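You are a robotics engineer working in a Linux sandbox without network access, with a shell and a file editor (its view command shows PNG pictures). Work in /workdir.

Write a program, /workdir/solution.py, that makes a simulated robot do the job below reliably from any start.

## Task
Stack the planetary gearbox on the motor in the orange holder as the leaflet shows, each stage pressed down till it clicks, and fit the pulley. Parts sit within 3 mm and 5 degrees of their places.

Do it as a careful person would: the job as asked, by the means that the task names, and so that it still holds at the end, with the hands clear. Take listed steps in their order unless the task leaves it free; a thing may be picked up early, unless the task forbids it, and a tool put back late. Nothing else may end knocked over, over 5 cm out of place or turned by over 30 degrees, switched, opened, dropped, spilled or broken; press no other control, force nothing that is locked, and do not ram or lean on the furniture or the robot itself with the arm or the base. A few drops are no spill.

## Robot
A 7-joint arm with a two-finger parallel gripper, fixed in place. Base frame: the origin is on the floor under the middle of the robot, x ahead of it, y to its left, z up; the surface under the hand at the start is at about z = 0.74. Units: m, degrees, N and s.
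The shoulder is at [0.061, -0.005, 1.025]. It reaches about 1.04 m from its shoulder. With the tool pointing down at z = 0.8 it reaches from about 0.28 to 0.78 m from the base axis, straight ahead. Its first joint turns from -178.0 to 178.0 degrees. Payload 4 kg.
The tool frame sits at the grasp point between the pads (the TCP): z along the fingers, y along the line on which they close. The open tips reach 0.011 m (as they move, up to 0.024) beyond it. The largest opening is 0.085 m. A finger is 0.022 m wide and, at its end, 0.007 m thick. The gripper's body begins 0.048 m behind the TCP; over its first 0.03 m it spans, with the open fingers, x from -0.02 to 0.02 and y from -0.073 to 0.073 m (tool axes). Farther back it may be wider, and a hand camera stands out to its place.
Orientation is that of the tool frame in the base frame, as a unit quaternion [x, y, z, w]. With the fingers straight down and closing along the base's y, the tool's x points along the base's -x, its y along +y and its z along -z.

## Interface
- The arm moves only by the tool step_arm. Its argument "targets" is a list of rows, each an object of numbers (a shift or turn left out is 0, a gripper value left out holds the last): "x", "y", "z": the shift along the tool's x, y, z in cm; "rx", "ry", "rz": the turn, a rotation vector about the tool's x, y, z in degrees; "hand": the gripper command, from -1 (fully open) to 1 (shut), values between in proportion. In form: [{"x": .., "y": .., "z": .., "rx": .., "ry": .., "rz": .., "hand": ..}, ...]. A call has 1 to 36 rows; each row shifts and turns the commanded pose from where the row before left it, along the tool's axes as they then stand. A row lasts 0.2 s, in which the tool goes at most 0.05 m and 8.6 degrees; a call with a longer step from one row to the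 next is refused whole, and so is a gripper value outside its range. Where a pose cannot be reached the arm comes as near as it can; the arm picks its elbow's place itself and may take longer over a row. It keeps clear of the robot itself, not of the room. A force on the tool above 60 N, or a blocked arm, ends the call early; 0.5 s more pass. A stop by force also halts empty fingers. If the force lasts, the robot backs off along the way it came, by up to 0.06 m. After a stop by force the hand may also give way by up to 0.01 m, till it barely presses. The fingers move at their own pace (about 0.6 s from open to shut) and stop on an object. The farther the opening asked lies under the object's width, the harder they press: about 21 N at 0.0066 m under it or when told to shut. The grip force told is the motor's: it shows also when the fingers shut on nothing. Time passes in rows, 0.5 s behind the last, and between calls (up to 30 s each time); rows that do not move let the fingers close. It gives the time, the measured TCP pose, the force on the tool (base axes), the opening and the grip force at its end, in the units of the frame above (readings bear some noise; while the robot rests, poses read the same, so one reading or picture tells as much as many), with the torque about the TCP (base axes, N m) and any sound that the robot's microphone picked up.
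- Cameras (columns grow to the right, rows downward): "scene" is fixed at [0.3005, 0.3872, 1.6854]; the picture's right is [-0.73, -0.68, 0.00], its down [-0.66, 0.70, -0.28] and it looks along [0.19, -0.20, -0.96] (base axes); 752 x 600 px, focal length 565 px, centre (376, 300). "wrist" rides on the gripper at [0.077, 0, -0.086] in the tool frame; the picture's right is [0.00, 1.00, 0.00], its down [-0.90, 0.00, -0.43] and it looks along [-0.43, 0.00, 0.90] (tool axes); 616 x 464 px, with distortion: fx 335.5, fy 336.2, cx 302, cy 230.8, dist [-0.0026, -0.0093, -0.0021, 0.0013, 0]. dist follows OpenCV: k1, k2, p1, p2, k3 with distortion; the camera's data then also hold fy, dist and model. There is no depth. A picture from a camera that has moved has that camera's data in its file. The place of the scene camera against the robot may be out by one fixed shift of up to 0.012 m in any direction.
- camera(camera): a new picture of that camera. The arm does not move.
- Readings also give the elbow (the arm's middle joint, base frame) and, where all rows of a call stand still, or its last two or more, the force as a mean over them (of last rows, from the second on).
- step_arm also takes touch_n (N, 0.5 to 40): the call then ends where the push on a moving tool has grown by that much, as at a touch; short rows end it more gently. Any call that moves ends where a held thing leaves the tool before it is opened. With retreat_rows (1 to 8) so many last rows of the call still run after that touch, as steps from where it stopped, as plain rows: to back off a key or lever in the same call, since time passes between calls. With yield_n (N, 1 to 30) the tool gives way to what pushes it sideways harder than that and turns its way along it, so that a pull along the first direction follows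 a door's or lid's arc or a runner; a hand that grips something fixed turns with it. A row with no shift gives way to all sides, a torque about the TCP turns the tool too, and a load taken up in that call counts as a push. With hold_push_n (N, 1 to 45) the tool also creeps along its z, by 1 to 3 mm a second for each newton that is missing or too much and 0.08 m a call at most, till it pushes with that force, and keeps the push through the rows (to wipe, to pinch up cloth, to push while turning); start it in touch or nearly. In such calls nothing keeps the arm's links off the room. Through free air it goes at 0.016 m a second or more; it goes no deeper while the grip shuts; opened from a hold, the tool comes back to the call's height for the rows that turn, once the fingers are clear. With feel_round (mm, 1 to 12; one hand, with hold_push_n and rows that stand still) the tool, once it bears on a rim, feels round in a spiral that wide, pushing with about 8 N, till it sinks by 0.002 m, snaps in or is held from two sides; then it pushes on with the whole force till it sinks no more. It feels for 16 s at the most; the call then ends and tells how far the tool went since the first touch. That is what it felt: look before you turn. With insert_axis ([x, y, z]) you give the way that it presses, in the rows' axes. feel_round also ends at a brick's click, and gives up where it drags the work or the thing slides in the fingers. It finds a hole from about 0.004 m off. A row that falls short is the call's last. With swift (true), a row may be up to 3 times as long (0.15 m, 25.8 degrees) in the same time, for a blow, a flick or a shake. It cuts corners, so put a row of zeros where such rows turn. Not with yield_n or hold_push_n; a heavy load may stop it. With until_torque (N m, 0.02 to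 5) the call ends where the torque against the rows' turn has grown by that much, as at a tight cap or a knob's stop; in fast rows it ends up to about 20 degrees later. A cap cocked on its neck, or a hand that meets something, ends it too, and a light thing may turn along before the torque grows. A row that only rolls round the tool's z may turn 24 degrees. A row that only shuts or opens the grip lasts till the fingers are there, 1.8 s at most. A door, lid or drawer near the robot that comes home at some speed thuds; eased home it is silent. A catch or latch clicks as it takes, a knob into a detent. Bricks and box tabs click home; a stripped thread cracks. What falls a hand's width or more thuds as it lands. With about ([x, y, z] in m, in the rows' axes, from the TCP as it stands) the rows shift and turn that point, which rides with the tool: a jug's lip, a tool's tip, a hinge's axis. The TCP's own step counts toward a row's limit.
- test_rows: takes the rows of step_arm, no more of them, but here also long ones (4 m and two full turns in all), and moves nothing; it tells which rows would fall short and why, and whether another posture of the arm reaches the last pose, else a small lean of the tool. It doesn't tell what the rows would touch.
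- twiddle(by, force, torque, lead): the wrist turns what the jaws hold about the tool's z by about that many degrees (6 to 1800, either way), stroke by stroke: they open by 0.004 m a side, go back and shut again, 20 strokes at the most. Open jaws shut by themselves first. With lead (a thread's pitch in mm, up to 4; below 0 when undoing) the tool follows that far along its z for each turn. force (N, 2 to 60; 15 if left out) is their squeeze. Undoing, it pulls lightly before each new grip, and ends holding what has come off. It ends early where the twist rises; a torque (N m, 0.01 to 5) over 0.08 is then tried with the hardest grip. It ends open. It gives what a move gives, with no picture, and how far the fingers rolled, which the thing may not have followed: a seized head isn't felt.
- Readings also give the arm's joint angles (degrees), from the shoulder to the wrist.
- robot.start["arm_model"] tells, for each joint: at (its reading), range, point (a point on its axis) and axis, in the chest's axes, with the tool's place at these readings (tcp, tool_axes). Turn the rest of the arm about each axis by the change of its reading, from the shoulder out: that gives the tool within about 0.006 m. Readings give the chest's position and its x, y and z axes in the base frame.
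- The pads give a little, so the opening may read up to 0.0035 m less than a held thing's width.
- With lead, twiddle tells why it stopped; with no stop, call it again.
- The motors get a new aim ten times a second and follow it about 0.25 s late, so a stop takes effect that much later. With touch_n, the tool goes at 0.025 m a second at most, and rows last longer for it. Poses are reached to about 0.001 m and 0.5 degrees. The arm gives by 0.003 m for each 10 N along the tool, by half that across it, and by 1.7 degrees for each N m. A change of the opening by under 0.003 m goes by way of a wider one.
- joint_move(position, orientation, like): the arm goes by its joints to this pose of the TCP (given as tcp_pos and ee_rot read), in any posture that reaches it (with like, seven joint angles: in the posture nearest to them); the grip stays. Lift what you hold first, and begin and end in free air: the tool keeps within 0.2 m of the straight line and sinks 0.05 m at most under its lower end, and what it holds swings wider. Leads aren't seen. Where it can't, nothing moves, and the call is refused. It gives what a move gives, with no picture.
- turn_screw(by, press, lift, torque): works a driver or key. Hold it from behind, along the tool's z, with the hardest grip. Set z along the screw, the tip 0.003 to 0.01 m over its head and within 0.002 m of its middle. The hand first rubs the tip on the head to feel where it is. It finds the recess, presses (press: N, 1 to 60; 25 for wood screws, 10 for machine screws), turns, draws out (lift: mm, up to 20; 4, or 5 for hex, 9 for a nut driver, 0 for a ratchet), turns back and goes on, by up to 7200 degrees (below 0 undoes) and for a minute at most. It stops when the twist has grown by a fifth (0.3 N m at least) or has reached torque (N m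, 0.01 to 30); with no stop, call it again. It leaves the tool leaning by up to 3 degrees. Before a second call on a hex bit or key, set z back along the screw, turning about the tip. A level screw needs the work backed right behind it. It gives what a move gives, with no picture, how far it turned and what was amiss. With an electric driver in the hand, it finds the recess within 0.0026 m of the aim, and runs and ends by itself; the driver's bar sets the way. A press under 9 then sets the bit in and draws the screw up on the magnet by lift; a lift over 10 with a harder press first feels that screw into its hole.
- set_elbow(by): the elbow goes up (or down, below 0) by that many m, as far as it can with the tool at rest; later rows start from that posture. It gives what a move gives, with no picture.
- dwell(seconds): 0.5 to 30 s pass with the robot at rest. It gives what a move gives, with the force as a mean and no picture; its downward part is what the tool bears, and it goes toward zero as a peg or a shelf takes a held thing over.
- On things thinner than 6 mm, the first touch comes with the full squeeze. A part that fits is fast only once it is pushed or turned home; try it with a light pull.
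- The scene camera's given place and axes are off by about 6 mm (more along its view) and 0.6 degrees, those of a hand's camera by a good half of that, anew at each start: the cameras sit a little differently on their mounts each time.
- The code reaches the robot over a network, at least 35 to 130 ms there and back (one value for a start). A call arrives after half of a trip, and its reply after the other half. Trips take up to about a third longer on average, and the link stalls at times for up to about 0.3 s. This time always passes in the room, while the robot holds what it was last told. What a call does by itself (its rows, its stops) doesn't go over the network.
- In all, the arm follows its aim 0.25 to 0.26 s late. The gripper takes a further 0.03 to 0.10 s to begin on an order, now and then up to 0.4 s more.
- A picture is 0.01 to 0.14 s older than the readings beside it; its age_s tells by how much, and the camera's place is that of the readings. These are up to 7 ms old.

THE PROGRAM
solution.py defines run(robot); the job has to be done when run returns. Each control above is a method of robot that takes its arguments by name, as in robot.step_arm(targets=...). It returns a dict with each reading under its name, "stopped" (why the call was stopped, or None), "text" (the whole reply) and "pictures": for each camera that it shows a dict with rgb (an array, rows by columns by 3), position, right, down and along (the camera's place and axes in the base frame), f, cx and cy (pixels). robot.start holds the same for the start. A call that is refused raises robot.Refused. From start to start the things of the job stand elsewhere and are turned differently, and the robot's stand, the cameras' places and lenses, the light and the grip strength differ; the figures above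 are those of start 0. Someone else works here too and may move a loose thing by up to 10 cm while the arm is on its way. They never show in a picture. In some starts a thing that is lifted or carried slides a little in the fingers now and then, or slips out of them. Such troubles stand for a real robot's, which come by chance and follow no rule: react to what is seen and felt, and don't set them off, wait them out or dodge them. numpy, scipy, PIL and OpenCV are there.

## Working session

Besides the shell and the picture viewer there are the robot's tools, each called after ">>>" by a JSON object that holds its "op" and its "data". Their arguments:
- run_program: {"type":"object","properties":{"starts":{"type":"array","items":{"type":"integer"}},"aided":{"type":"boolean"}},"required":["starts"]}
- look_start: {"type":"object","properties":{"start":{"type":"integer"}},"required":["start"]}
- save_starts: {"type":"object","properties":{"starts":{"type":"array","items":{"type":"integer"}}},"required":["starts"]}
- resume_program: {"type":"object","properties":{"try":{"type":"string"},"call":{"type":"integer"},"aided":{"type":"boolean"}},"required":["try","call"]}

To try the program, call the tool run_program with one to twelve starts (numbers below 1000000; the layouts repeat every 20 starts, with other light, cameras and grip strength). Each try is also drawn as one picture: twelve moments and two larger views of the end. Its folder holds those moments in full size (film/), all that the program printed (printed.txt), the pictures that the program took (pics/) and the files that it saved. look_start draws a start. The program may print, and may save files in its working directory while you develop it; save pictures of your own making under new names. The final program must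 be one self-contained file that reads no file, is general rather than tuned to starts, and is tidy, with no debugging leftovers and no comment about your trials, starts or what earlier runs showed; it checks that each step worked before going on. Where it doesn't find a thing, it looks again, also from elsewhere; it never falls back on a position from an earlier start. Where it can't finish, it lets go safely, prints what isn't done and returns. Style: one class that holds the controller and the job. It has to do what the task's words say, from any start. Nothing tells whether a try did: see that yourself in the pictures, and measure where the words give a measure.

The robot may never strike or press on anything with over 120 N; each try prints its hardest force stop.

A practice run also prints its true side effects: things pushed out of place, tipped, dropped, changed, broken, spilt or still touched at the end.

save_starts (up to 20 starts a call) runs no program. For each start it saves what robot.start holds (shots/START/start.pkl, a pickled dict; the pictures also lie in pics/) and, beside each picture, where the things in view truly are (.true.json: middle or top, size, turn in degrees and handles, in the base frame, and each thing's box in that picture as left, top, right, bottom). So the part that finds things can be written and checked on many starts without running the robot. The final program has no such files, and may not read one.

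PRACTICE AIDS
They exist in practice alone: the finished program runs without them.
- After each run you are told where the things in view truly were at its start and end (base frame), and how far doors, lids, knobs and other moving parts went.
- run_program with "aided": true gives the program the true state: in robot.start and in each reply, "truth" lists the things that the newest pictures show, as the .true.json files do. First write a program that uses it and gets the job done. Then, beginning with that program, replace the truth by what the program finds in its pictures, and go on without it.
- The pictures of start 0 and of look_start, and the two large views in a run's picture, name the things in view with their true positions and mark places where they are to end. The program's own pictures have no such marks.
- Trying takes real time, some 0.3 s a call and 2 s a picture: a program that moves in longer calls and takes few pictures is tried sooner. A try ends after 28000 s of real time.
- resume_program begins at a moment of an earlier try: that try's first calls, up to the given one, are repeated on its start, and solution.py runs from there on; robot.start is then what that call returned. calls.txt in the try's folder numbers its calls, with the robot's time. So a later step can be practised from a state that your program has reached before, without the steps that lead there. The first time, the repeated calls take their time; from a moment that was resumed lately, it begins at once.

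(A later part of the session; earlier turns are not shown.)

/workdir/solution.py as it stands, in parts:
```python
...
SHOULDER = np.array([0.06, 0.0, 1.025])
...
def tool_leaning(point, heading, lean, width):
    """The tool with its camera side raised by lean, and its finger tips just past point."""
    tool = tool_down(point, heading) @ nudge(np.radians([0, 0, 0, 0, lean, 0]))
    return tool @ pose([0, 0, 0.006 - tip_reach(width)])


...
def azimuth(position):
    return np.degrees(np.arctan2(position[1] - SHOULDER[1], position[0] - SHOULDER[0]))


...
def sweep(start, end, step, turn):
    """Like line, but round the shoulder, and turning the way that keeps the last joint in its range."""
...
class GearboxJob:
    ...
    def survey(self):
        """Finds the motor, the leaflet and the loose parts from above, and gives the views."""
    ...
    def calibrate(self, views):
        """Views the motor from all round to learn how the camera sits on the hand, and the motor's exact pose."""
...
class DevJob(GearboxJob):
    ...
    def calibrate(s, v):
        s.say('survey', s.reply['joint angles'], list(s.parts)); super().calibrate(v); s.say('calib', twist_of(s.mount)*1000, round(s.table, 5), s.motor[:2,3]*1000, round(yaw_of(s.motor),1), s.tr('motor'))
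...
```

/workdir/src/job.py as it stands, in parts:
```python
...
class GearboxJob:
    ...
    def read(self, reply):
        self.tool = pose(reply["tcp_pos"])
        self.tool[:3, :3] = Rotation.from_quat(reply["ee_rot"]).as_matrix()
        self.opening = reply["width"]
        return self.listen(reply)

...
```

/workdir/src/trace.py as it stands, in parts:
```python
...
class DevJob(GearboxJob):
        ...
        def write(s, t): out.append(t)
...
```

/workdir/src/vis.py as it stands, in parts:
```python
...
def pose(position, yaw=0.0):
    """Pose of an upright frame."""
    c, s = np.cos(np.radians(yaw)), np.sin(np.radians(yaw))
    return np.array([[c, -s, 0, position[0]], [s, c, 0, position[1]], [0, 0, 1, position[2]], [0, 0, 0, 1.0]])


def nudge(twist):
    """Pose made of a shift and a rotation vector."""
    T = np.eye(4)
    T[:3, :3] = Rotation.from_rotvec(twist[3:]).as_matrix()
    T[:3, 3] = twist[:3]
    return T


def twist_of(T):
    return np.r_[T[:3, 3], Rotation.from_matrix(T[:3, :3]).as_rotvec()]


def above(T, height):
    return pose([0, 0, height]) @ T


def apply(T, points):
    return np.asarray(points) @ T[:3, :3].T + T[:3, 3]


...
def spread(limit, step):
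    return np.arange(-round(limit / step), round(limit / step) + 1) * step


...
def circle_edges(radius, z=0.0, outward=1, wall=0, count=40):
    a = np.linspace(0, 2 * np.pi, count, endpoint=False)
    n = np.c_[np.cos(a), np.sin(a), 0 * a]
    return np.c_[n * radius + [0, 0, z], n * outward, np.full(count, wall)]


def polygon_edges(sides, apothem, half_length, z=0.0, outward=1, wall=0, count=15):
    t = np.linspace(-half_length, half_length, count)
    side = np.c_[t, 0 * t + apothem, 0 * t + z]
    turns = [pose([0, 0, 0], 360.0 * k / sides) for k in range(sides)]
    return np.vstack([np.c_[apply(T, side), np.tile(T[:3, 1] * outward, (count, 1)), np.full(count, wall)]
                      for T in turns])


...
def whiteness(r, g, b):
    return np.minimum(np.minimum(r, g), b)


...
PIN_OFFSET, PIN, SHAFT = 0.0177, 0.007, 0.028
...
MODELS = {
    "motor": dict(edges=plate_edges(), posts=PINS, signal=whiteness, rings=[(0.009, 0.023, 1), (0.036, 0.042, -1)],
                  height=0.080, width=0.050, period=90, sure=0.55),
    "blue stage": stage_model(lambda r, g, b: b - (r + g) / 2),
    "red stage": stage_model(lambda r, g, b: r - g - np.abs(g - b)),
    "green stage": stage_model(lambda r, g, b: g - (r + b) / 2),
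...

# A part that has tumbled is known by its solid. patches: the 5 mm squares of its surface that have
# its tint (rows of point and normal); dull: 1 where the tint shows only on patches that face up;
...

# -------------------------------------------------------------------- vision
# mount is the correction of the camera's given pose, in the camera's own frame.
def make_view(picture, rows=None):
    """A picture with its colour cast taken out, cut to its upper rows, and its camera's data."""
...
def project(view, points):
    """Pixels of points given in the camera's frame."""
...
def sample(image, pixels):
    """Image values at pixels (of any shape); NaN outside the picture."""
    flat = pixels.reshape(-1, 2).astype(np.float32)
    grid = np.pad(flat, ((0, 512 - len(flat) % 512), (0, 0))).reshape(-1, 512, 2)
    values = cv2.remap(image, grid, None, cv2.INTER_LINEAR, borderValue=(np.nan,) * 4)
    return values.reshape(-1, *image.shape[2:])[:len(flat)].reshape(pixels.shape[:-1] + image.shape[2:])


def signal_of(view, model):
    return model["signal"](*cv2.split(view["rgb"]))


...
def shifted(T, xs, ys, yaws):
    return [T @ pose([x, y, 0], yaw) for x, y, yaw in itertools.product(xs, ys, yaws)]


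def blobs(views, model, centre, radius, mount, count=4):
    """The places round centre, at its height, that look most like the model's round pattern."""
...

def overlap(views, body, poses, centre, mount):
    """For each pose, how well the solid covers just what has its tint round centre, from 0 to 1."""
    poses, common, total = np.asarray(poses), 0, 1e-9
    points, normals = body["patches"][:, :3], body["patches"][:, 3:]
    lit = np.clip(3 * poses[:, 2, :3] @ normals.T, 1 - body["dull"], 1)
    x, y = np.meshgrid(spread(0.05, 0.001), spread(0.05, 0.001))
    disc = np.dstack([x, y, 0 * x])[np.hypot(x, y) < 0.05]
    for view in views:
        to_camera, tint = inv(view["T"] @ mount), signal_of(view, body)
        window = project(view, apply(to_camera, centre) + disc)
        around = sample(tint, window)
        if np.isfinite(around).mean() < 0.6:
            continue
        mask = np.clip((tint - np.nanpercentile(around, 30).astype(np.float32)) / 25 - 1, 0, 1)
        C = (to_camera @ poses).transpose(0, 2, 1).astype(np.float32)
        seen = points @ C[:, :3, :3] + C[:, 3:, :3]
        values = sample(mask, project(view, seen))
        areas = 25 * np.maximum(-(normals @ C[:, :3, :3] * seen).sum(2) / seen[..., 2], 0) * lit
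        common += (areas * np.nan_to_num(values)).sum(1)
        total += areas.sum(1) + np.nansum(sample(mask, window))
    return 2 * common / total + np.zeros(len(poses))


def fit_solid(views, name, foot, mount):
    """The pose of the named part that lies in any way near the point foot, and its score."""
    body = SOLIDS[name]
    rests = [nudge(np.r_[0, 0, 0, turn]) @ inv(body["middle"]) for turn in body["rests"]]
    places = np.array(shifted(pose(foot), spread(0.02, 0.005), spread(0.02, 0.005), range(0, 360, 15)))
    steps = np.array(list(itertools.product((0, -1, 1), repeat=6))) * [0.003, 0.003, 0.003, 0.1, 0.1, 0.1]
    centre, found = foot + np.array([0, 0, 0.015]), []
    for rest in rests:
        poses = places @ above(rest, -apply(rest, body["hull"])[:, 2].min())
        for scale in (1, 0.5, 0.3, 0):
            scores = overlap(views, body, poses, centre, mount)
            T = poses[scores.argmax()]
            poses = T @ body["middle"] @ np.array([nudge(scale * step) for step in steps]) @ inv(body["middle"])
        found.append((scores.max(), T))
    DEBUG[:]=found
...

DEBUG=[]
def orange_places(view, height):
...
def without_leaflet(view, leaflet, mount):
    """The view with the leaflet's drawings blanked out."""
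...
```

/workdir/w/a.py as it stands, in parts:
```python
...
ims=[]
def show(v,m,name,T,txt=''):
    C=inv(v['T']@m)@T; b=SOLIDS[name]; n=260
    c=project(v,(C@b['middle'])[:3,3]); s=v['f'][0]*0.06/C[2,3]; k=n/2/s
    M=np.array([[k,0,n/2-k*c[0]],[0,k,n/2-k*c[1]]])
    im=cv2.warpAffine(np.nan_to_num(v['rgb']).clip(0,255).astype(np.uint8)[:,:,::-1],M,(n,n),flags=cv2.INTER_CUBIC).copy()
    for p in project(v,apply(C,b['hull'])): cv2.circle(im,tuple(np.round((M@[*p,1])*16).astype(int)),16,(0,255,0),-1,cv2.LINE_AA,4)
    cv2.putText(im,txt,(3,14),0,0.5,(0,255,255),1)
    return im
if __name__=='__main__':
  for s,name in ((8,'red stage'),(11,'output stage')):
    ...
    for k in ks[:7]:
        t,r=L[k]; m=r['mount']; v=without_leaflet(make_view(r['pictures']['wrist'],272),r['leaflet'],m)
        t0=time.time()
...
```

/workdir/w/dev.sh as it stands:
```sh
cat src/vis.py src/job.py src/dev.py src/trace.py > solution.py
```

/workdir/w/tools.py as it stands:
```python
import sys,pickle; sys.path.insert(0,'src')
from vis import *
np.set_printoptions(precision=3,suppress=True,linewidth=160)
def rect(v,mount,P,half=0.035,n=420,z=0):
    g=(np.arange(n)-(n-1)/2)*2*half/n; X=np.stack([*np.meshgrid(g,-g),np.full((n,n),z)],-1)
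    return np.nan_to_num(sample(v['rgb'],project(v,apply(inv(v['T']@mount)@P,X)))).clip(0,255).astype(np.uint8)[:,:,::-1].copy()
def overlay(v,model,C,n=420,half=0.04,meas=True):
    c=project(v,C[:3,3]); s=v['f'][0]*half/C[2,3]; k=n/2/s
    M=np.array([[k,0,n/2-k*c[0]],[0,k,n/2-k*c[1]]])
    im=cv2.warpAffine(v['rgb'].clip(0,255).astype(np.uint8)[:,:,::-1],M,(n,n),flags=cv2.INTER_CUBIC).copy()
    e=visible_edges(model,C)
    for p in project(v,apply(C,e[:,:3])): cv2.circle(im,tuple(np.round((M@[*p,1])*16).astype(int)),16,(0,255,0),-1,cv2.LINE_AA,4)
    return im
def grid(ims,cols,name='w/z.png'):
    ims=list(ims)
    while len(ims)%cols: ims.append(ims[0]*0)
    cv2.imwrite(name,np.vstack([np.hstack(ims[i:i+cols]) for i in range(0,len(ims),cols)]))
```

```bash
cd /workdir && for s in 0 12; do echo == $s; cut -c1-190 runs/018_start$s/trace.txt | grep -v touch; done
```

```text
== 0
  7  17.3 survey [23.9, 46.4, -7.3, 28.4, 5.6, 105.4, 48.1] ['blue stage', 'output stage', 'pulley', 'green stage', 'red stage']
 21  45.4 calib [ 2.25  1.3  -2.94  0.17  3.71 -1.86] 0.73928 [608.6  260.09] 90.0 ([0.61, 0.26, 0.785], -90.0, 0)
 21  45.4 == tumble blue stage 90
 21  45.4 LAY OUT blue stage [517.12 229.22 753.29] 0 ([0.518, 0.229, 0.753], -140.0, 0) []
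 21  45.4   grasp roll -78 lean 55 -> -30
 25  58.3   take [81.3, 70.2, 43.2, 91.2, 16.7, 45.7, -120.1] [-0.5, -0.4, -0.1]
 31  77.0   put [514.  235.7 779. ] roll 89 [24.0, 58.2, -36.1, 86.5, 61.6, 73.2, 31.9] [0.6, 0.4, 0.0]
 34  85.9 == recover
 46 118.5 LAY OUT blue stage [515.96 230.82 761.44] 80 ([0.517, 0.23, 0.765], 27.0, 90) [(0.37, 15), (0.76, 80), (0.3, 154)]
 46 118.5   grasp roll -91 lean 55 -> -25
 49 128.1   take [82.9, 81.1, 62.2, 78.2, -12.6, 63.3, -102.7] [0.0, 0.6, -0.1]
 54 138.9   put [505.7 457.8 786.1] roll -89 [42.7, 64.0, 21.7, 55.4, -45.1, 75.6, -58.2] [0.3, -0.3, 0.5]
 57 148.8 found False blue stage [500.77 462.84 762.46] ([0.505, 0.458, 0.771], 47.0, 0)
 69 180.6 LAY OUT blue stage [504.3  457.81 758.17] 3 ([0.505, 0.458, 0.771], 47.0, 0) [(0.81, 3), (0.5, 80), (0.13, 154)]
 69 180.6   grasp roll -81 lean 0 -> -1
 72 189.7   take [61.7, 64.2, 39.3, 60.5, -38.5, 67.0, -59.2] [-0.1, 0.3, 0.5]
 77 202.3   put [517.7 228.2 765.6] roll 0 [41.4, 49.1, 25.2, 91.7, -26.4, 46.6, 21.8] [-0.6, -0.5, -0.6]
 80 209.5 found False blue stage [516.87 228.61 763.56] ([0.519, 0.229, 0.753], 118.0, 0)
 82 210.8 found True blue stage [517.65 228.81 759.37] ([0.519, 0.229, 0.753], 118.0, 0)
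 82 210.8 == tumble output stage 90
 82 210.8 LAY OUT output stage [591.65 -19.42 763.34] 0 ([0.592, -0.02, 0.764], -177.0, 0) [(0.81, 3), (0.5, 80), (0.13, 154)]
 82 210.8   grasp roll -84 lean -30 -> 55
 86 224.6   take [-12.6, 56.7, 11.4, 79.5, -41.6, 65.2, -41.3] [0.2, 0.0, -0.3]
 91 241.4   put [585.4 -30.7 773.8] roll 61 [-70.1, 87.5, -70.8, 101.0, 39.9, 28.7, 63.9] [-0.6, 0.5, 0.0]
 94 251.9 == recover
106 287.4 LAY OUT output stage [590.42 -21.59 757.51] 6 ([0.584, -0.032, 0.765], -32.0, 90) [(0.76, 6), (0.75, 85), (0.73, 117)]
106 287.4   grasp roll 13 lean 0 -> -2
109 301.1   take [5.4, 49.0, 13.5, 88.5, -14.6, 44.2, 24.1] [0.8, 0.8, 0.8]
114 311.8   put [592.2 -23.2 772.4] roll -0 [6.9, 49.9, 16.7, 84.9, -16.5, 50.2, 12.6] [0.3, -0.5, -0.3]
117 318.4 found False output stage [590.66 -21.62 764.57] ([0.581, -0.034, 0.765], -46.0, 90)
129 353.2 LAY OUT output stage [588.96 -28.11 757.86] 7 ([0.581, -0.034, 0.765], -46.0, 90) [(0.77, 7), (0.76, 95), (0.71, 120)]
129 353.2   grasp roll -1 lean 0 -> 7
132 367.3   take [6.7, 49.2, 16.7, 89.2, -18.3, 44.4, 13.0] [-0.1, 0.7, -0.1]
137 377.7   put [586.6 -28.1 769.5] roll 0 [5.6, 44.7, 13.8, 98.5, -19.2, 31.2, 16.9] [1.2, 0.7, 0.4]
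140 384.4 found False output stage [587.12 -28.64 762.63] ([0.581, -0.038, 0.765], -47.0, 90)
152 419.2 LAY OUT output stage [588.59 -32.48 757.8 ] 7 ([0.581, -0.038, 0.765], -47.0, 90) [(0.77, 7), (0.76, 85), (0.71, 118)]
152 419.2   grasp roll -3 lean 0 -> 7
155 432.1   take [6.2, 49.1, 16.6, 89.6, -17.9, 44.0, 11.8] [-0.4, 0.5, -0.1]
160 442.5   put [584.9 -32.2 770. ] roll 0 [5.3, 44.8, 13.9, 98.0, -18.5, 32.2, 15.9] [0.4, 0.3, 0.3]
163 449.2 found False output stage [587.8  -32.47 763.37] ([0.578, -0.043, 0.765], -50.0, 90)
175 483.3 LAY OUT output stage [585.94 -34.61 757.58] 12 ([0.578, -0.043, 0.765], -50.0, 90) [(0.79, 12), (0.78, 100), (0.71, 126)]
175 483.3   grasp roll 0 lean 0 -> 10
178 497.0   take [5.1, 48.8, 15.6, 89.8, -17.2, 44.0, 14.3] [0.0, 0.2, -0.3]
183 507.3   put [581.  -35.9 771.4] roll 0 [3.6, 42.9, 11.8, 102.9, -19.5, 25.2, 17.7] [0.3, -0.6, 0.1]
186 514.0 found False output stage [583.89 -34.89 765.26] ([0.579, -0.046, 0.765], -53.0, 90)
186 514.0 == tumble pulley 90
186 514.0 LAY OUT pulley [499.81 463.12 748.29] 0 ([0.502, 0.463, 0.749], -51.0, 0) [(0.79, 12), (0.78, 100), (0.71, 126)]
186 514.0   grasp roll -126 lean -30 -> 55
190 524.2   take [31.2, 54.9, -3.3, 82.7, -42.5, 37.8, -79.8] [-0.2, 0.3, 0.3]
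195 538.2   put [492.3 470.7 769.3] roll -91 [79.1, 82.7, 37.4, 38.9, 14.0, 83.1, -113.8] [-0.1, -0.4, 0.3]
198 548.6 == recover
Trouble the pulley was not found
222 634.0 RECOVER 0.0579 [ 492.7  -14.4 1089.8]
223 638.2 == tumble red stage 180
223 638.2 LAY OUT red stage [509.37  54.14 752.91] 0 ([0.511, 0.054, 0.753], -124.0, 0) [(0.0, 0), (0.0, 90)]
223 638.2   grasp roll -42 lean 55 -> -30
226 651.0   take [21.3, 62.4, -26.4, 130.7, -69.9, -80.3, -1.8] [-0.1, 0.1, 0.3]
231 666.3   put [513.1  60.9 780. ] roll 59 [43.5, 58.9, 40.8, 84.5, -11.4, 64.7, 60.1] [0.2, 0.7, -0.2]
246 709.6 LAY OUT red stage [509.4   58.92 766.17] 99 ([0.511, 0.055, 0.765], -23.0, 90) [(0.35, 11), (0.69, 99), (0.29, 154)]
246 709.6   grasp roll 60 lean 0 -> 50
249 722.4   take [3.5, 40.7, -6.6, 103.7, 7.6, 36.1, 53.0] [-0.7, -0.4, 0.0]
254 735.6   put [501.6  66.1 782.6] roll -31 [18.1, 54.0, -22.4, 138.6, -56.7, -70.6, 1.8] [-0.4, -0.1, -0.8]
257 748.9 found False red stage [505.8   64.66 757.64] ([0.497, 0.068, 0.753], -112.0, 0)
257 748.9 == recover
259 750.2 found True red stage [495.13  68.34 759.34] ([0.497, 0.068, 0.753], -112.0, 0)
259 750.2 == tumble output stage 126
259 750.2 LAY OUT output stage [583.9  -34.41 769.23] 7 ([0.579, -0.046, 0.765], -53.0, 90) [(0.35, 11), (0.69, 99), (0.29, 154)]
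259 750.2   grasp roll -1 lean -30 -> 55
263 761.0   take [-7.4, 71.7, -9.6, 41.8, 7.3, 96.7, -4.7] [0.7, 0.2, -0.3]
Trouble the fingers missed the output stage
265 764.3 RECOVER 0.0852 [591.7 -37.  767.7]
== 12
  7  15.9 survey [-57.3, 17.9, -30.8, 79.8, 9.1, 84.6, 41.7] ['blue stage', 'red stage', 'output stage', 'pulley', 'green stage']
 21  43.6 calib [ 3.04  0.78  3.38  2.5  -0.11  0.04] 0.73983 [ 403.77 -247.7 ] 45.2 ([0.403, -0.248, 0.785], -135.0, 0)
 21  43.6 == tumble blue stage 90
 21  43.6 LAY OUT blue stage [485.42 -41.91 753.74] 0 ([0.486, -0.041, 0.753], 107.0, 0) []
 21  43.6   grasp roll 22 lean -30 -> 55
 24  57.8   take [-9.6, 59.2, -19.5, 76.3, 23.1, 78.1, 0.5] [0.4, 0.2, 0.1]
 29  73.9   put [486.4 -30.2 775.3] roll -92 [53.8, 69.8, 47.5, 94.9, 4.3, 54.8, -119.6] [0.6, -0.4, 0.0]
 32  84.8 == recover
 44 117.9 LAY OUT blue stage [487.57 -36.78 766.98] 87 ([0.485, -0.04, 0.765], -6.0, 90) [(0.4, 13), (0.66, 87), (0.27, 159)]
 44 117.9   grasp roll 89 lean -30 -> 55
 47 132.8   take [23.0, 45.9, 11.9, 104.4, 28.6, 44.5, 47.3] [-0.3, 0.6, 1.0]
 53 151.3   put [488.4 -28.1 764.5] roll -92 [65.9, 94.2, 82.2, 94.6, -39.6, 66.1, -82.3] [-0.4, 0.1, 0.4]
 56 162.5 found False blue stage [487.4  -40.4  764.81] ([0.487, -0.041, 0.753], 175.0, 0)
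 58 163.7 found True blue stage [487.65 -40.92 759.92] ([0.487, -0.041, 0.753], 175.0, 0)
 58 163.7 == tumble output stage 90
 58 163.7 LAY OUT output stage [ 286.66 -346.73  763.92] 0 ([0.285, -0.346, 0.764], 124.0, 0) [(0.4, 13), (0.66, 87), (0.27, 159)]
 58 163.7   grasp roll -88 lean -30 -> 55
 62 178.2   take [-71.4, 46.7, 10.1, 106.7, -46.5, 51.4, -29.2] [0.1, 0.3, 0.2]
 68 196.3   put [ 275.1 -346.5  774.9] roll 62 [-117.2, 60.8, -29.1, 120.9, 116.7, -32.2, -15.1] [-0.6, -0.2, -0.9]
 71 206.7 == recover
Trouble the arm fell short of its aim
 82 238.0 RECOVER 0.0664 [ 418.9 -203.2  864.4]
 83 240.0 == tumble pulley 90
 83 240.0 LAY OUT pulley [ 496.71 -170.22  748.84] 0 ([0.497, -0.171, 0.749], 127.0, 0) [(0.81, 8), (0.59, 79), (0.81, 133)]
 83 240.0   grasp roll 27 lean -30 -> 55
 87 251.1   take [14.1, 80.4, 76.4, 68.1, 129.6, -97.5, -122.1] [0.7, 0.0, 0.1]
 92 263.7   put [ 276.1 -350.5  810.2] roll 61 [-63.4, 62.1, 48.7, 122.4, 93.4, -98.8, -3.4] [0.6, 0.4, -0.3]
 95 273.4 == recover
Trouble the pulley was not found
119 350.0 RECOVER 0.0582 [  83.3 -430.6 1090.8]
120 354.2 == tumble red stage 180
120 354.2 LAY OUT red stage [ 336.46 -190.66  753.35] 0 ([0.335, -0.19, 0.753], 19.0, 0) [(0.0, 0), (0.0, 90)]
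120 354.2   grasp roll -125 lean -30 -> 55
Trouble the arm fell short of its aim
122 361.9 RECOVER 0.0743 [ 294.7 -228.3  841.6]
123 363.2 == tumble output stage 126
123 363.2 LAY OUT output stage [ 336.4  -190.63  763.81] 0 ([0.275, -0.346, 0.765], -87.0, 90) [(0.0, 0), (0.0, 90)]
123 363.2   grasp roll -125 lean -30 -> 55
130 370.5   take [-19.0, 77.2, 100.2, 137.0, 106.8, -116.9, -175.4] [-0.5, 0.6, 0.8]
Trouble the fingers missed the output stage
132 373.4 RECOVER 0.0853 [ 295.6 -208.2  822.2]
```

```bash
cd /workdir && cut -c1-190 runs/018_start14/trace.txt | grep -v "touch\|take\| put " | tail -n +3; cat > w/b.py <<'E'
from a import *
KEY={'output stage':'output stage','pulley':'toothed pulley','blue stage':'blue gear stage','red stage':'red gear stage'}
for s in (0,14):
    L=pickle.load(open(f'runs/018_start{s}/log.pkl','rb'))
    ks=[i for i,(t,r) in enumerate(L) if t.startswith('table_view/views_round')]
    print(s,[(k,L[k][1]['n']) for k in ks[::3]])
E
python3 w/b.py
```

```text
 21  43.4 == tumble blue stage 90
 21  43.4 LAY OUT blue stage [562.98 516.82 754.15] 0 ([0.562, 0.517, 0.753], -119.0, 0) []
 21  43.4   grasp roll 105 lean -30 -> 55
 34  87.7 == recover
 46 120.3 LAY OUT blue stage [562.99 517.07 762.04] 83 ([0.561, 0.517, 0.765], 76.0, 90) [(0.4, 7), (0.73, 83), (0.29, 160)]
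 46 120.3   grasp roll 120 lean -30 -> 53
 60 166.1 found False blue stage [565.26 516.66 765.31] ([0.563, 0.516, 0.753], -105.0, 0)
 62 167.3 found True blue stage [563.94 516.98 759.78] ([0.563, 0.516, 0.753], -105.0, 0)
 62 167.3 == tumble output stage 90
 62 167.3 LAY OUT output stage [603.19  42.15 762.86] 0 ([0.601, 0.042, 0.764], 78.0, 0) [(0.4, 7), (0.73, 83), (0.29, 160)]
 62 167.3   grasp roll -106 lean -30 -> 55
 74 213.0 == recover
 86 247.3 LAY OUT output stage [591.45  41.68 762.6 ] 96 ([0.59, 0.041, 0.765], 4.0, 90) [(0.71, 9), (0.74, 96), (0.68, 123)]
 86 247.3   grasp roll -0 lean 55 -> -30
 97 286.7 found False output stage [601.3   42.68 766.99] ([0.602, 0.041, 0.764], 154.0, 0)
 99 287.9 found True output stage [603.34  41.42 759.66] ([0.602, 0.041, 0.764], 154.0, 0)
 99 287.9 == tumble pulley 90
 99 287.9 LAY OUT pulley [499.07 297.06 748.61] 0 ([0.498, 0.297, 0.749], -52.0, 0) [(0.71, 9), (0.74, 96), (0.68, 123)]
 99 287.9   grasp roll -29 lean 55 -> -30
111 324.7 == recover
Trouble the pulley was not found
135 415.7 RECOVER 0.0585 [ 493.6   85.  1089.2]
136 420.5 == tumble red stage 180
136 420.5 LAY OUT red stage [523.86 196.08 753.17] 0 ([0.523, 0.196, 0.753], 67.0, 0) [(0.0, 0), (0.0, 90)]
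136 420.5   grasp roll 134 lean -30 -> 55
160 490.6 LAY OUT red stage [529.16 194.93 762.09] 97 ([0.522, 0.196, 0.765], -97.0, 90) [(0.39, 10), (0.75, 97), (0.22, 158)]
160 490.6   grasp roll -29 lean 0 -> 50
171 522.8 found False red stage [527.91 194.44 759.92] ([0.51, 0.201, 0.753], -95.0, 168)
171 522.8 == recover
Trouble the red stage was not found
201 638.7 RECOVER 0.0669 [500.6 241.3 852.5]
202 643.3 == tumble output stage 126
202 643.3 LAY OUT output stage [603.93  41.74 763.63] 0 ([0.602, 0.041, 0.764], 154.0, 0) [(0.0, 0), (0.0, 90), (0.0, 168)]
202 643.3   grasp roll -30 lean -30 -> 55
226 711.5 LAY OUT output stage [593.46  40.03 759.62] 96 ([0.592, 0.041, 0.765], 4.0, 90) [(0.71, 10), (0.74, 96), (0.67, 129)]
226 711.5   grasp roll 0 lean 0 -> 30
237 744.2 found False output stage [598.12  39.58 763.35] ([0.587, 0.04, 0.758], 4.0, 125)
237 744.2 == recover
249 776.6 LAY OUT output stage [597.23  41.48 758.05] 3 ([0.587, 0.04, 0.758], 4.0, 125) [(0.84, 3), (0.66, 100), (0.79, 125)]
249 776.6   grasp roll 1 lean 0 -> -1
260 806.2 found False output stage [597.12  41.54 763.95] ([0.587, 0.044, 0.758], 2.0, 125)
272 839.5 LAY OUT output stage [596.48  44.12 758.02] 5 ([0.587, 0.044, 0.758], 2.0, 125) [(0.86, 5), (0.66, 80), (0.81, 129)]
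272 839.5   grasp roll -3 lean 0 -> -5
283 870.0 found False output stage [597.37  44.67 763.43] ([0.585, 0.042, 0.758], 5.0, 125)
295 902.6 LAY OUT output stage [596.09  43.35 758.01] 9 ([0.585, 0.042, 0.758], 5.0, 125) [(0.84, 9), (0.66, 100), (0.8, 129)]
295 902.6   grasp roll 2 lean 0 -> 9
306 933.0 found False output stage [593.35  42.66 763.74] ([0.584, 0.042, 0.758], 4.0, 125)
318 965.5 LAY OUT output stage [593.51  43.85 758.  ] 3 ([0.584, 0.042, 0.758], 4.0, 125) [(0.84, 3), (0.66, 80), (0.8, 129)]
318 965.5   grasp roll 1 lean 0 -> -3
329 995.2 found False output stage [594.38  42.76 763.27] ([0.582, 0.042, 0.758], 5.0, 125)
0 [(13, 42), (19, 65), (26, 102), (32, 125), (38, 148), (44, 171), (62, 242)]
14 [(13, 42), (20, 82), (39, 156), (54, 197), (60, 222), (66, 245), (72, 268), (78, 291), (84, 314)]
```

```bash
cd /workdir && cat > w/b.py <<'E'
from a import *
KEY={'output stage':'output stage','pulley':'toothed pulley','blue stage':'blue gear stage','red stage':'red gear stage'}
def crop(r,name,n=250):
    v=make_view(r['pictures']['wrist']); m=r['mount']
    x=[x for x in r['truth'] if x['name']==KEY[name]]
    if not x: return np.zeros((n,n,3),np.uint8)
    P=apply(inv(v['T']@m),np.array(x[0]['centre'])); c=project(v,P); s=v['f'][0]*0.055/P[2]; k=n/2/s
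    M=np.array([[k,0,n/2-k*c[0]],[0,k,n/2-k*c[1]]])
    im=cv2.warpAffine(r['pictures']['wrist']['rgb'][:,:,::-1],M,(n,n),flags=cv2.INTER_CUBIC).copy()
    cv2.putText(im,'%d %d t%d'%(c[0],c[1],x[0]['tilt']),(3,14),0,0.5,(0,255,255),1)
    return im
if __name__=='__main__':
  for s,k,name in ((0,13,'blue stage'),(0,26,'output stage'),(14,20,'output stage'),(14,66,'output stage'),(0,47,'pulley'),(14,24,'pulley'),(14,42,'red stage'),(14,39,'red stage')):
    L=pickle.load(open(f'runs/018_start{s}/log.pkl','rb'))
    print([L[i][0] for i in range(k,k+3)])
    for i in range(k,k+3): ims.append(crop(L[i][1],name))
  grid(ims,6)
E
python3 w/b.py
```

```text
['table_view/views_round', 'table_view/views_round', 'table_view/views_round']
['table_view/views_round', 'table_view/views_round', 'table_view/views_round']
['table_view/views_round', 'table_view/views_round', 'table_view/views_round']
['table_view/views_round', 'table_view/views_round', 'table_view/views_round']
['table_view/find', 'table_view/find', 'table_view/find']
['table_view/find', 'table_view/find', 'table_view/find']
['table_view/find', 'table_view/find', 'table_view/find']
['table_view/views_round', 'table_view/views_round', 'table_view/views_round']
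```

View /workdir/w/z.png

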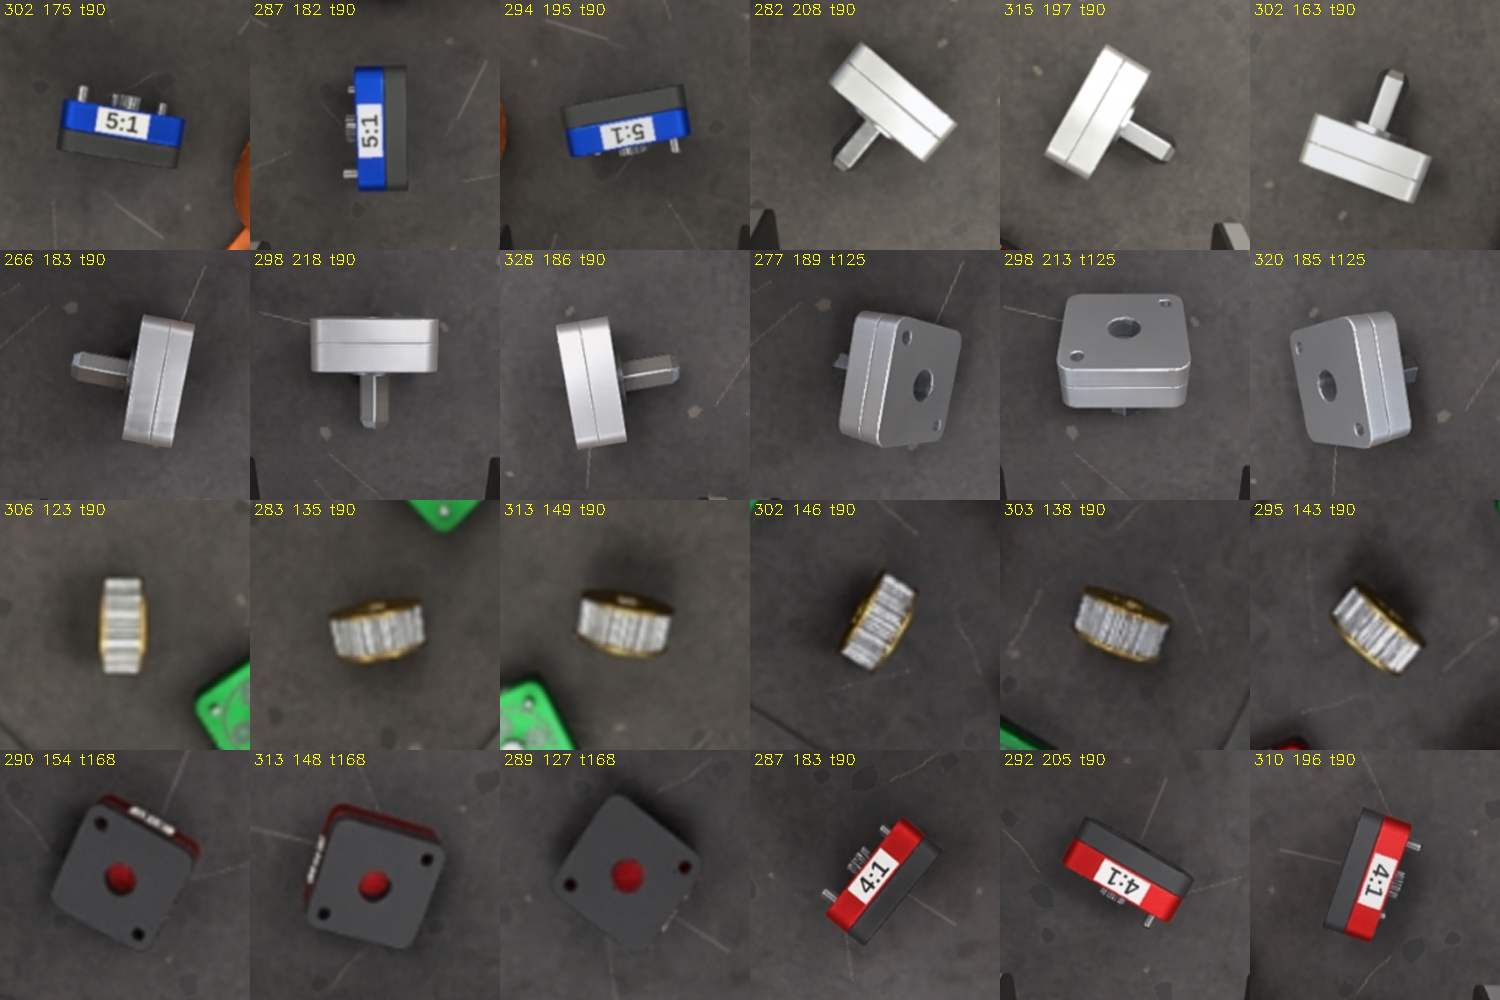

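```bash
cd /workdir && python3 - <<'E'
s=open('src/vis.py').read()
a=s.index("# A part that has tumbled"); b=s.index("# -------------------------------------------------------------------- vision")
s=s[:a]+'''# A part that has tumbled is known by its solid. patches: the pieces of its surface that have its tint
# (rows of point and normal, the normal as long as the area in square millimetres); dull: 1 where the
# tint shows only on patches that face up; hull: points on which it can lie; rests: how it can be turned then.


def face_patches(outline, z, facing, cell=0.005):
    x, y = (axis.ravel() for axis in np.meshgrid(*[np.arange(-0.025 + cell / 2, 0.025, cell)] * 2))
    rows = np.c_[x, y, 0 * x + z, 0 * x, 0 * x, 0 * x + facing * (1000 * cell) ** 2]
    return rows[(((rows[:, None, :2] - outline[:, :2]) * outline[:, 3:5]).sum(2) < 0).all(1)]


def wall_patches(outline, top, bottom):
    """The outline's points are 5 mm apart."""
    count = int(np.ceil((top - bottom) / 0.0051))
    height = (top - bottom) / count
    return np.vstack([np.c_[outline[:, :3] + [0, 0, bottom + (k + 0.5) * height], outline[:, 3:6] * 5000 * height]
                      for k in range(count)])


def purity(signal):
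    return lambda r, g, b: 100 * np.maximum(signal(r, g, b), 0) / (np.maximum(np.maximum(r, g), b) + 10)


def paleness(r, g, b):
    grey = whiteness(r, g, b) - 2 * np.maximum(np.abs(r - g) + np.abs(g - b) - 25, 0)
    return 130 * np.log(np.clip(grey / np.nanmedian(g), 0.8, 2.5))


def solid(name, outline, tint, patches, rests, dull=0):
    height = MODELS[name]["height"]
    crown = [circle_edges(0.8 * radius, z, count=6)[:, :3] + [x, y, 0] for x, y, radius, z in MODELS[name]["posts"]]
    rims = [outline[:, :3] * scale - [0, 0, z] for scale, z in ((1, 0), (1, height), (0.5, height))]
    return dict(signal=tint, rings=[(0, 0.03, 6), (0.036, 0.042, -6)], patches=np.vstack(patches), dull=dull,
                hull=np.vstack(rims + crown), middle=pose([0, 0, -height / 2]), rests=[(0, 0, 0), (90, 0, 0), *rests])


SQUARE, ROUND = polygon_edges(4, 0.025, 0.0225, count=10), circle_edges(0.021, count=26)
BORE = circle_edges(0.0064, count=8)
SOLIDS = {name: solid(name, SQUARE, purity(MODELS[name]["signal"]),
                      [face_patches(SQUARE, 0, 1), wall_patches(SQUARE, 0, -0.01), face_patches(BORE, -0.016, -1)],
                      [(119, 119, 0)]) for name in ("blue stage", "red stage")}
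SOLIDS["output stage"] = solid("output stage", SQUARE, paleness,
                               [face_patches(SQUARE, 0, 1), face_patches(SQUARE, -0.02, -1),
                                wall_patches(SQUARE, 0, -0.02), wall_patches(BORE, SHAFT, 0.008)], [(126, 0, 0)], dull=1)
SOLIDS["pulley"] = solid("pulley", ROUND, purity(lambda r, g, b: 2 * (g - b - np.abs(r - g))),
                         [face_patches(ROUND, 0, 1), face_patches(ROUND, -0.018, -1),
                          wall_patches(ROUND, 0, -0.002), wall_patches(ROUND, -0.016, -0.018)], [])

'''+s[b:]
a=s.index("def overlap("); b=s.index("DEBUG=[]")
s=s[:a]+'''def overlap(views, body, poses, centre, mount):
    """For each pose, how well the solid covers just what has its tint round centre, from 0 to 1."""
    points, normals = np.split(body["patches"], 2, axis=1)
    lit = np.clip(3 * poses[:, 2, :3] @ normals.T / norm(normals, axis=1), 1 - body["dull"], 1)
    x, y = np.meshgrid(spread(0.05, 0.001), spread(0.05, 0.001))
    disc = np.dstack([x, y, 0 * x])[np.hypot(x, y) < 0.05]
    common, total = np.zeros(len(poses)), 1e-9
    for view in views:
        to_camera, tint = inv(view["T"] @ mount), signal_of(view, body)
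        window = project(view, apply(to_camera, centre) + disc)
        around = sample(tint, window)
        if np.isfinite(around).mean() > 0.6:
            mask = np.clip((tint - float(np.nanpercentile(around, 30))) / 25 - 1, 0, 1)
            C = (to_camera @ poses).transpose(0, 2, 1)
            seen = points @ C[:, :3, :3] + C[:, 3:, :3]
            areas = np.maximum(-(normals @ C[:, :3, :3] * seen).sum(2) / seen[..., 2], 0) * lit
            common += (areas * np.nan_to_num(sample(mask, project(view, seen)))).sum(1)
            total += areas.sum(1) + np.nansum(sample(mask, window))
    return 2 * common / total


def fit_solid(views, name, foot, mount):
    """The score and the pose of the named part that lies in any way near the point foot."""
    body, found = SOLIDS[name], []
    for turn in body["rests"]:
        rest = nudge(np.radians([0, 0, 0, *turn])) @ inv(body["middle"])
        rest, place = above(rest, -apply(rest, body["hull"])[:, 2].min()), pose(foot)
        for near, yaws in ((spread(0.016, 0.004), range(0, 360, 15)), (spread(0.003, 0.001), spread(10, 2))):
            places = np.array(shifted(place, near, near, yaws))
            scores = overlap(views, body, places @ rest, foot + [0, 0, 0.018], mount)
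            place = places[scores.argmax()]
        found.append((scores.max(), place @ rest))
    DEBUG[:]=found
    return max(found, key=lambda item: item[0])


'''+s[b:]
open('src/vis.py','w').write(s)
E
cat > w/c.py <<'E'
from b import *
import vis
for s,k,name in ((0,13,'blue stage'),(0,26,'output stage'),(14,20,'output stage'),(14,66,'output stage'),(0,47,'pulley'),(14,24,'pulley'),(14,42,'red stage'),(14,39,'red stage'),(0,10,'blue stage'),(14,17,'output stage'),(14,63,'output stage')):
    L=pickle.load(open(f'runs/018_start{s}/log.pkl','rb'))
    r=L[k][1]; m=r['mount']; vs=[without_leaflet(make_view(L[i][1]['pictures']['wrist'],272),r['leaflet'],m) for i in range(k,k+3)]
    x=[x for x in r['truth'] if x['name']==KEY[name]][0]
    t0=time.time()
    ps=blobs(vs,SOLIDS[name],np.r_[x['centre'][:2],r['table']+0.015],0.3,m,4)
    print(s,k,L[k][0][11:],name,x['centre'],x['tilt'],[round(norm(p[:2]-x['centre'][:2])*1000) for p in ps])
    p=min(ps,key=lambda p:norm(p[:2]-x['centre'][:2]))
    sc,T=fit_solid(vs,name,np.r_[p[:2],r['table']],m)
    print('   ',[(round(float(a),2),round(np.degrees(np.arccos(np.clip(b[2,2],-1,1))))) for a,b in vis.DEBUG], round(time.time()-t0,1))
    for v in vs: ims.append(show(v,m,name,T,f'{s} {sc:.2f}'))
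grid(ims,6)
E
python3 w/c.py
```

```text
0 13 views_round blue stage [0.517, 0.23, 0.765] 90 [3, 119]
    [(0.34, 0), (0.7, 90), (0.33, 168)] 2.0
0 26 views_round output stage [0.584, -0.032, 0.765] 90 [9, 125, 106, 77]
    [(0.74, 0), (0.78, 90), (0.7, 126)] 3.2
14 20 views_round output stage [0.59, 0.041, 0.765] 90 [9, 115, 134, 75]
    [(0.69, 0), (0.75, 90), (0.66, 126)] 2.9
14 66 views_round output stage [0.587, 0.04, 0.758] 125 [9, 115, 91, 132]
    [(0.89, 0), (0.56, 90), (0.84, 126)] 3.0
0 47 find pulley [0.504, 0.46, 0.761] 90 [2]
    [(0.08, 0), (0.18, 90)] 1.0
14 24 find pulley [0.498, 0.293, 0.761] 90 [5]
    [(0.15, 0), (0.32, 90)] 1.0
14 42 find red stage [0.51, 0.201, 0.753] 168 [97, 8, 91, 23]
    [(0.17, 0), (0.3, 90), (0.69, 168)] 1.4
14 39 views_round red stage [0.522, 0.196, 0.765] 90 [1, 89, 32, 32]
    [(0.36, 0), (0.75, 90), (0.33, 168)] 1.5
0 10 find blue stage [0.517, 0.23, 0.765] 90 [2, 103]
    [(0.33, 0), (0.67, 90), (0.31, 168)] 1.5
14 17 find output stage [0.59, 0.041, 0.765] 90 [9, 251, 212, 203]
    [(0.73, 0), (0.86, 90), (0.72, 126)] 3.1
14 63 find output stage [0.587, 0.04, 0.758] 125 [11, 250, 208, 200]
    [(0.9, 0), (0.63, 90), (0.93, 126)] 2.9
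```

View /workdir/w/z.png

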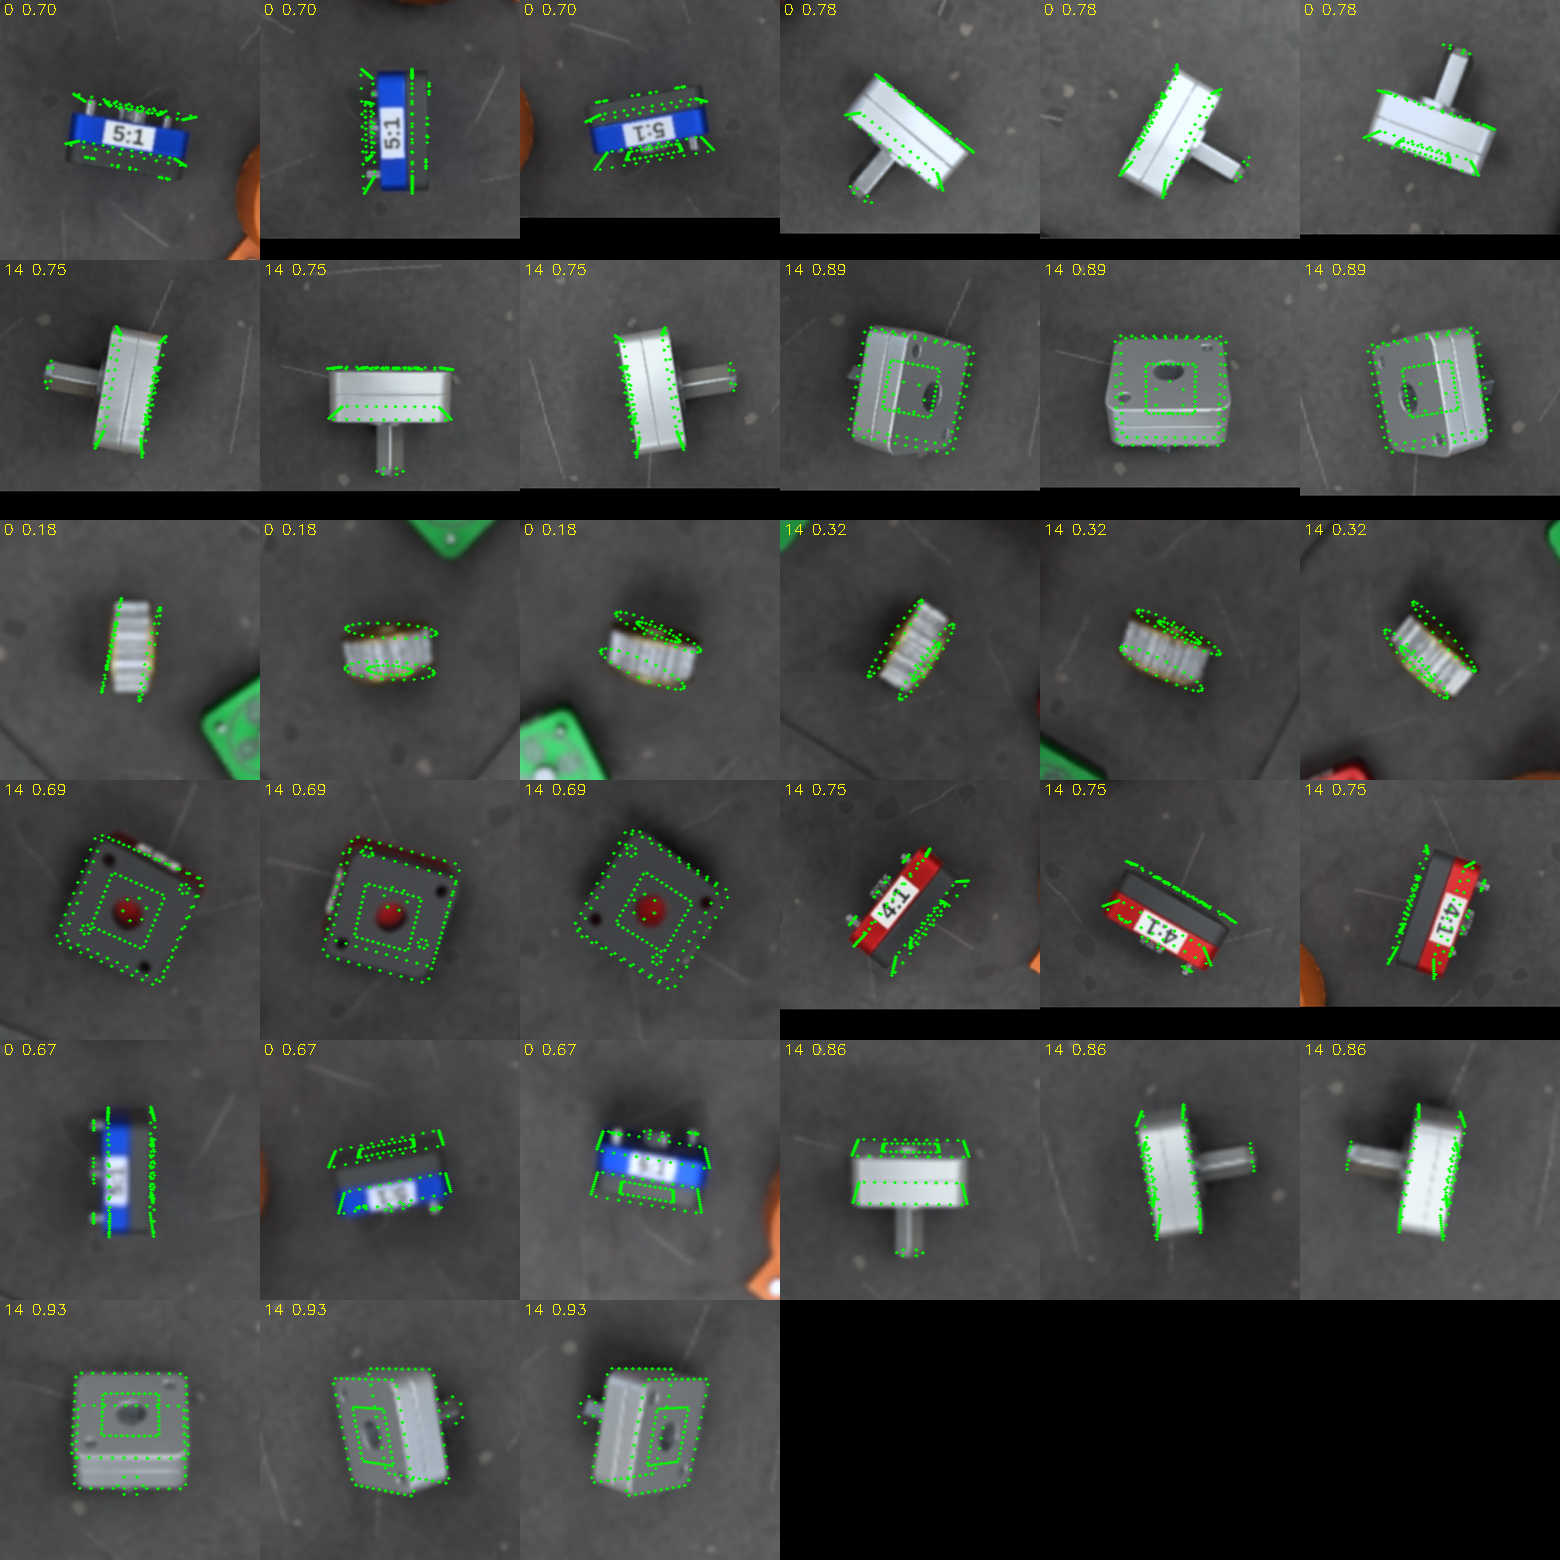

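```bash
cd /workdir && python3 - <<'E'
s=open('src/vis.py').read()
def rep(a,b):
    global s
    assert s.count(a)==1,(s.count(a),a)
    s=s.replace(a,b)
rep('''        window = project(view, apply(to_camera, centre) + disc)
''','''        middle = apply(to_camera, centre)
        window = project(view, middle + disc)
''')
rep(".sum(2) / seen[..., 2], 0) * lit",".sum(2), 0) * middle[2] ** 2 / seen[..., 2] ** 3 * lit")
a=s.index('SOLIDS["pulley"] ='); b=s.index("# -------------------------------------------------------------------- vision")
s=s[:a]+'''SOLIDS["pulley"] = solid("pulley", ROUND, brass_or_steel,
                         [face_patches(ROUND, 0, 1), face_patches(ROUND, -0.018, -1), wall_patches(ROUND, 0, -0.018)],
                         [], dull=0.5)

'''+s[b:]
rep('''def solid(''','''def brass_or_steel(r, g, b):
    return np.maximum(purity(lambda r, g, b: 2 * (g - b - np.abs(r - g)))(r, g, b), paleness(r, g, b))


def solid(''')
open('src/vis.py','w').write(s)
E
python3 w/c.py
cat > src/exp6.py <<'E'
def MAIN(j):
    j.calibrate(j.survey())
    def rows(poses):
        out, last = [], j.tool
        for T in poses:
            tw = twist_of(inv(last) @ T); out.append(dict(zip(("x","y","z","rx","ry","rz"), map(float, np.r_[100*tw[:3], np.degrees(tw[3:])])))); last = T
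        return out
    for r, roll, lean in ((0.335, -125, -30), (0.335, 0, 55), (0.5, 0, 55), (0.75, 0, -30), (0.5, 170, 0), (0.5, 120, 55)):
        p = apply(pose([*SHOULDER[:2], 0.77], azimuth(j.motor[:3,3]) + 20), [r, 0, 0])
        T = tool_leaning(p, azimuth(p) + roll, lean, 0.05)
        rep = j.robot.r.test_rows(targets=rows(sweep(j.tool, T, 0.06, 12)))
        print('Trace', r, roll, lean, list(rep), '\n', rep['text'], rep.get('stopped'))
E
sh w/dev.sh; cat src/exp6.py >> solution.py
```

```text
0 13 views_round blue stage [0.517, 0.23, 0.765] 90 [3, 119]
    [(0.34, 0), (0.82, 90), (0.35, 168)] 1.9
0 26 views_round output stage [0.584, -0.032, 0.765] 90 [9, 125, 106, 77]
    [(0.75, 0), (0.93, 90), (0.79, 126)] 3.1
14 20 views_round output stage [0.59, 0.041, 0.765] 90 [9, 115, 134, 75]
    [(0.7, 0), (0.9, 90), (0.73, 126)] 3.0
14 66 views_round output stage [0.587, 0.04, 0.758] 125 [9, 115, 91, 132]
    [(0.9, 0), (0.7, 90), (0.95, 126)] 3.3
0 47 find pulley [0.504, 0.46, 0.761] 90 [2, 198, 300, 184]
    [(0.68, 0), (0.89, 90)] 1.3
14 24 find pulley [0.498, 0.293, 0.761] 90 [133, 12, 8, 252]
    [(0.68, 0), (0.86, 90)] 1.3
14 42 find red stage [0.51, 0.201, 0.753] 168 [97, 8, 91, 23]
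    [(0.17, 0), (0.31, 90), (0.7, 168)] 1.7
14 39 views_round red stage [0.522, 0.196, 0.765] 90 [1, 89, 32, 32]
    [(0.36, 0), (0.88, 90), (0.34, 168)] 1.7
0 10 find blue stage [0.517, 0.23, 0.765] 90 [2, 103]
    [(0.32, 0), (0.71, 90), (0.31, 168)] 1.6
14 17 find output stage [0.59, 0.041, 0.765] 90 [9, 251, 212, 203]
    [(0.73, 0), (0.93, 90), (0.75, 126)] 3.2
14 63 find output stage [0.587, 0.04, 0.758] 125 [11, 250, 208, 200]
    [(0.9, 0), (0.69, 90), (0.98, 126)] 3.1
```

>>> {"op": "run_program", "data": {"starts": [12], "aided": true}}

```text
start 12: the program ran to its end; ended at 46 s after 27 calls; force stops 0; side effects: none; picture: runs/019_start12/film.png
truly, at the start (base frame, m): toothed pulley middle [0.497, -0.171, 0.749], turned 127.0 degrees; blue gear stage middle [0.486, -0.041, 0.753], turned 107.0 degrees; red gear stage middle [0.335, -0.19, 0.753], turned 19.0 degrees; output stage middle [0.285, -0.346, 0.764], turned 124.0 degrees; arm motor middle [0.403, -0.248, 0.785], turned -135.0 degrees; planetary gearbox leaflet middle [0.47, -0.46, 0.873], turned -136.0 degrees; green gear stage middle [0.431, -0.099, 0.753], turned -143.0 degrees
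truly, at the end (base frame, m): toothed pulley middle [0.497, -0.171, 0.749], turned 127.0 degrees; blue gear stage middle [0.486, -0.041, 0.753], turned 107.0 degrees; red gear stage middle [0.335, -0.19, 0.753], turned 19.0 degrees; arm motor middle [0.403, -0.248, 0.785], turned -135.0 degrees; green gear stage middle [0.431, -0.099, 0.753], turned -143.0 degrees; planetary gearbox leaflet middle [0.47, -0.46, 0.873], turned -136.0 degrees; cordless driver middle [0.651, -0.598, 0.768], turned 45.0 degrees
misses 0 layouts 0 sounds []
Trace 0.335 -125 -30 ['stopped', 'text', 'every row is in reach', 'truth', 'pictures'] 
Trace 0.335 0 55 ['stopped', 'text', 'would fall short', 'truth', 'pictures'] 
Trace 0.5 0 55 ['stopped', 'text', 'every row is in reach', 'truth', 'pictures'] 
Trace 0.75 0 -30 ['stopped', 'text', 'would fall short', 'truth', 'pictures'] 
Trace 0.5 170 0 ['stopped', 'text', 'every row is in reach', 'truth', 'pictures'] 
Trace 0.5 120 55 ['stopped', 'text', 'every row is in reach', 'truth', 'pictures']
```

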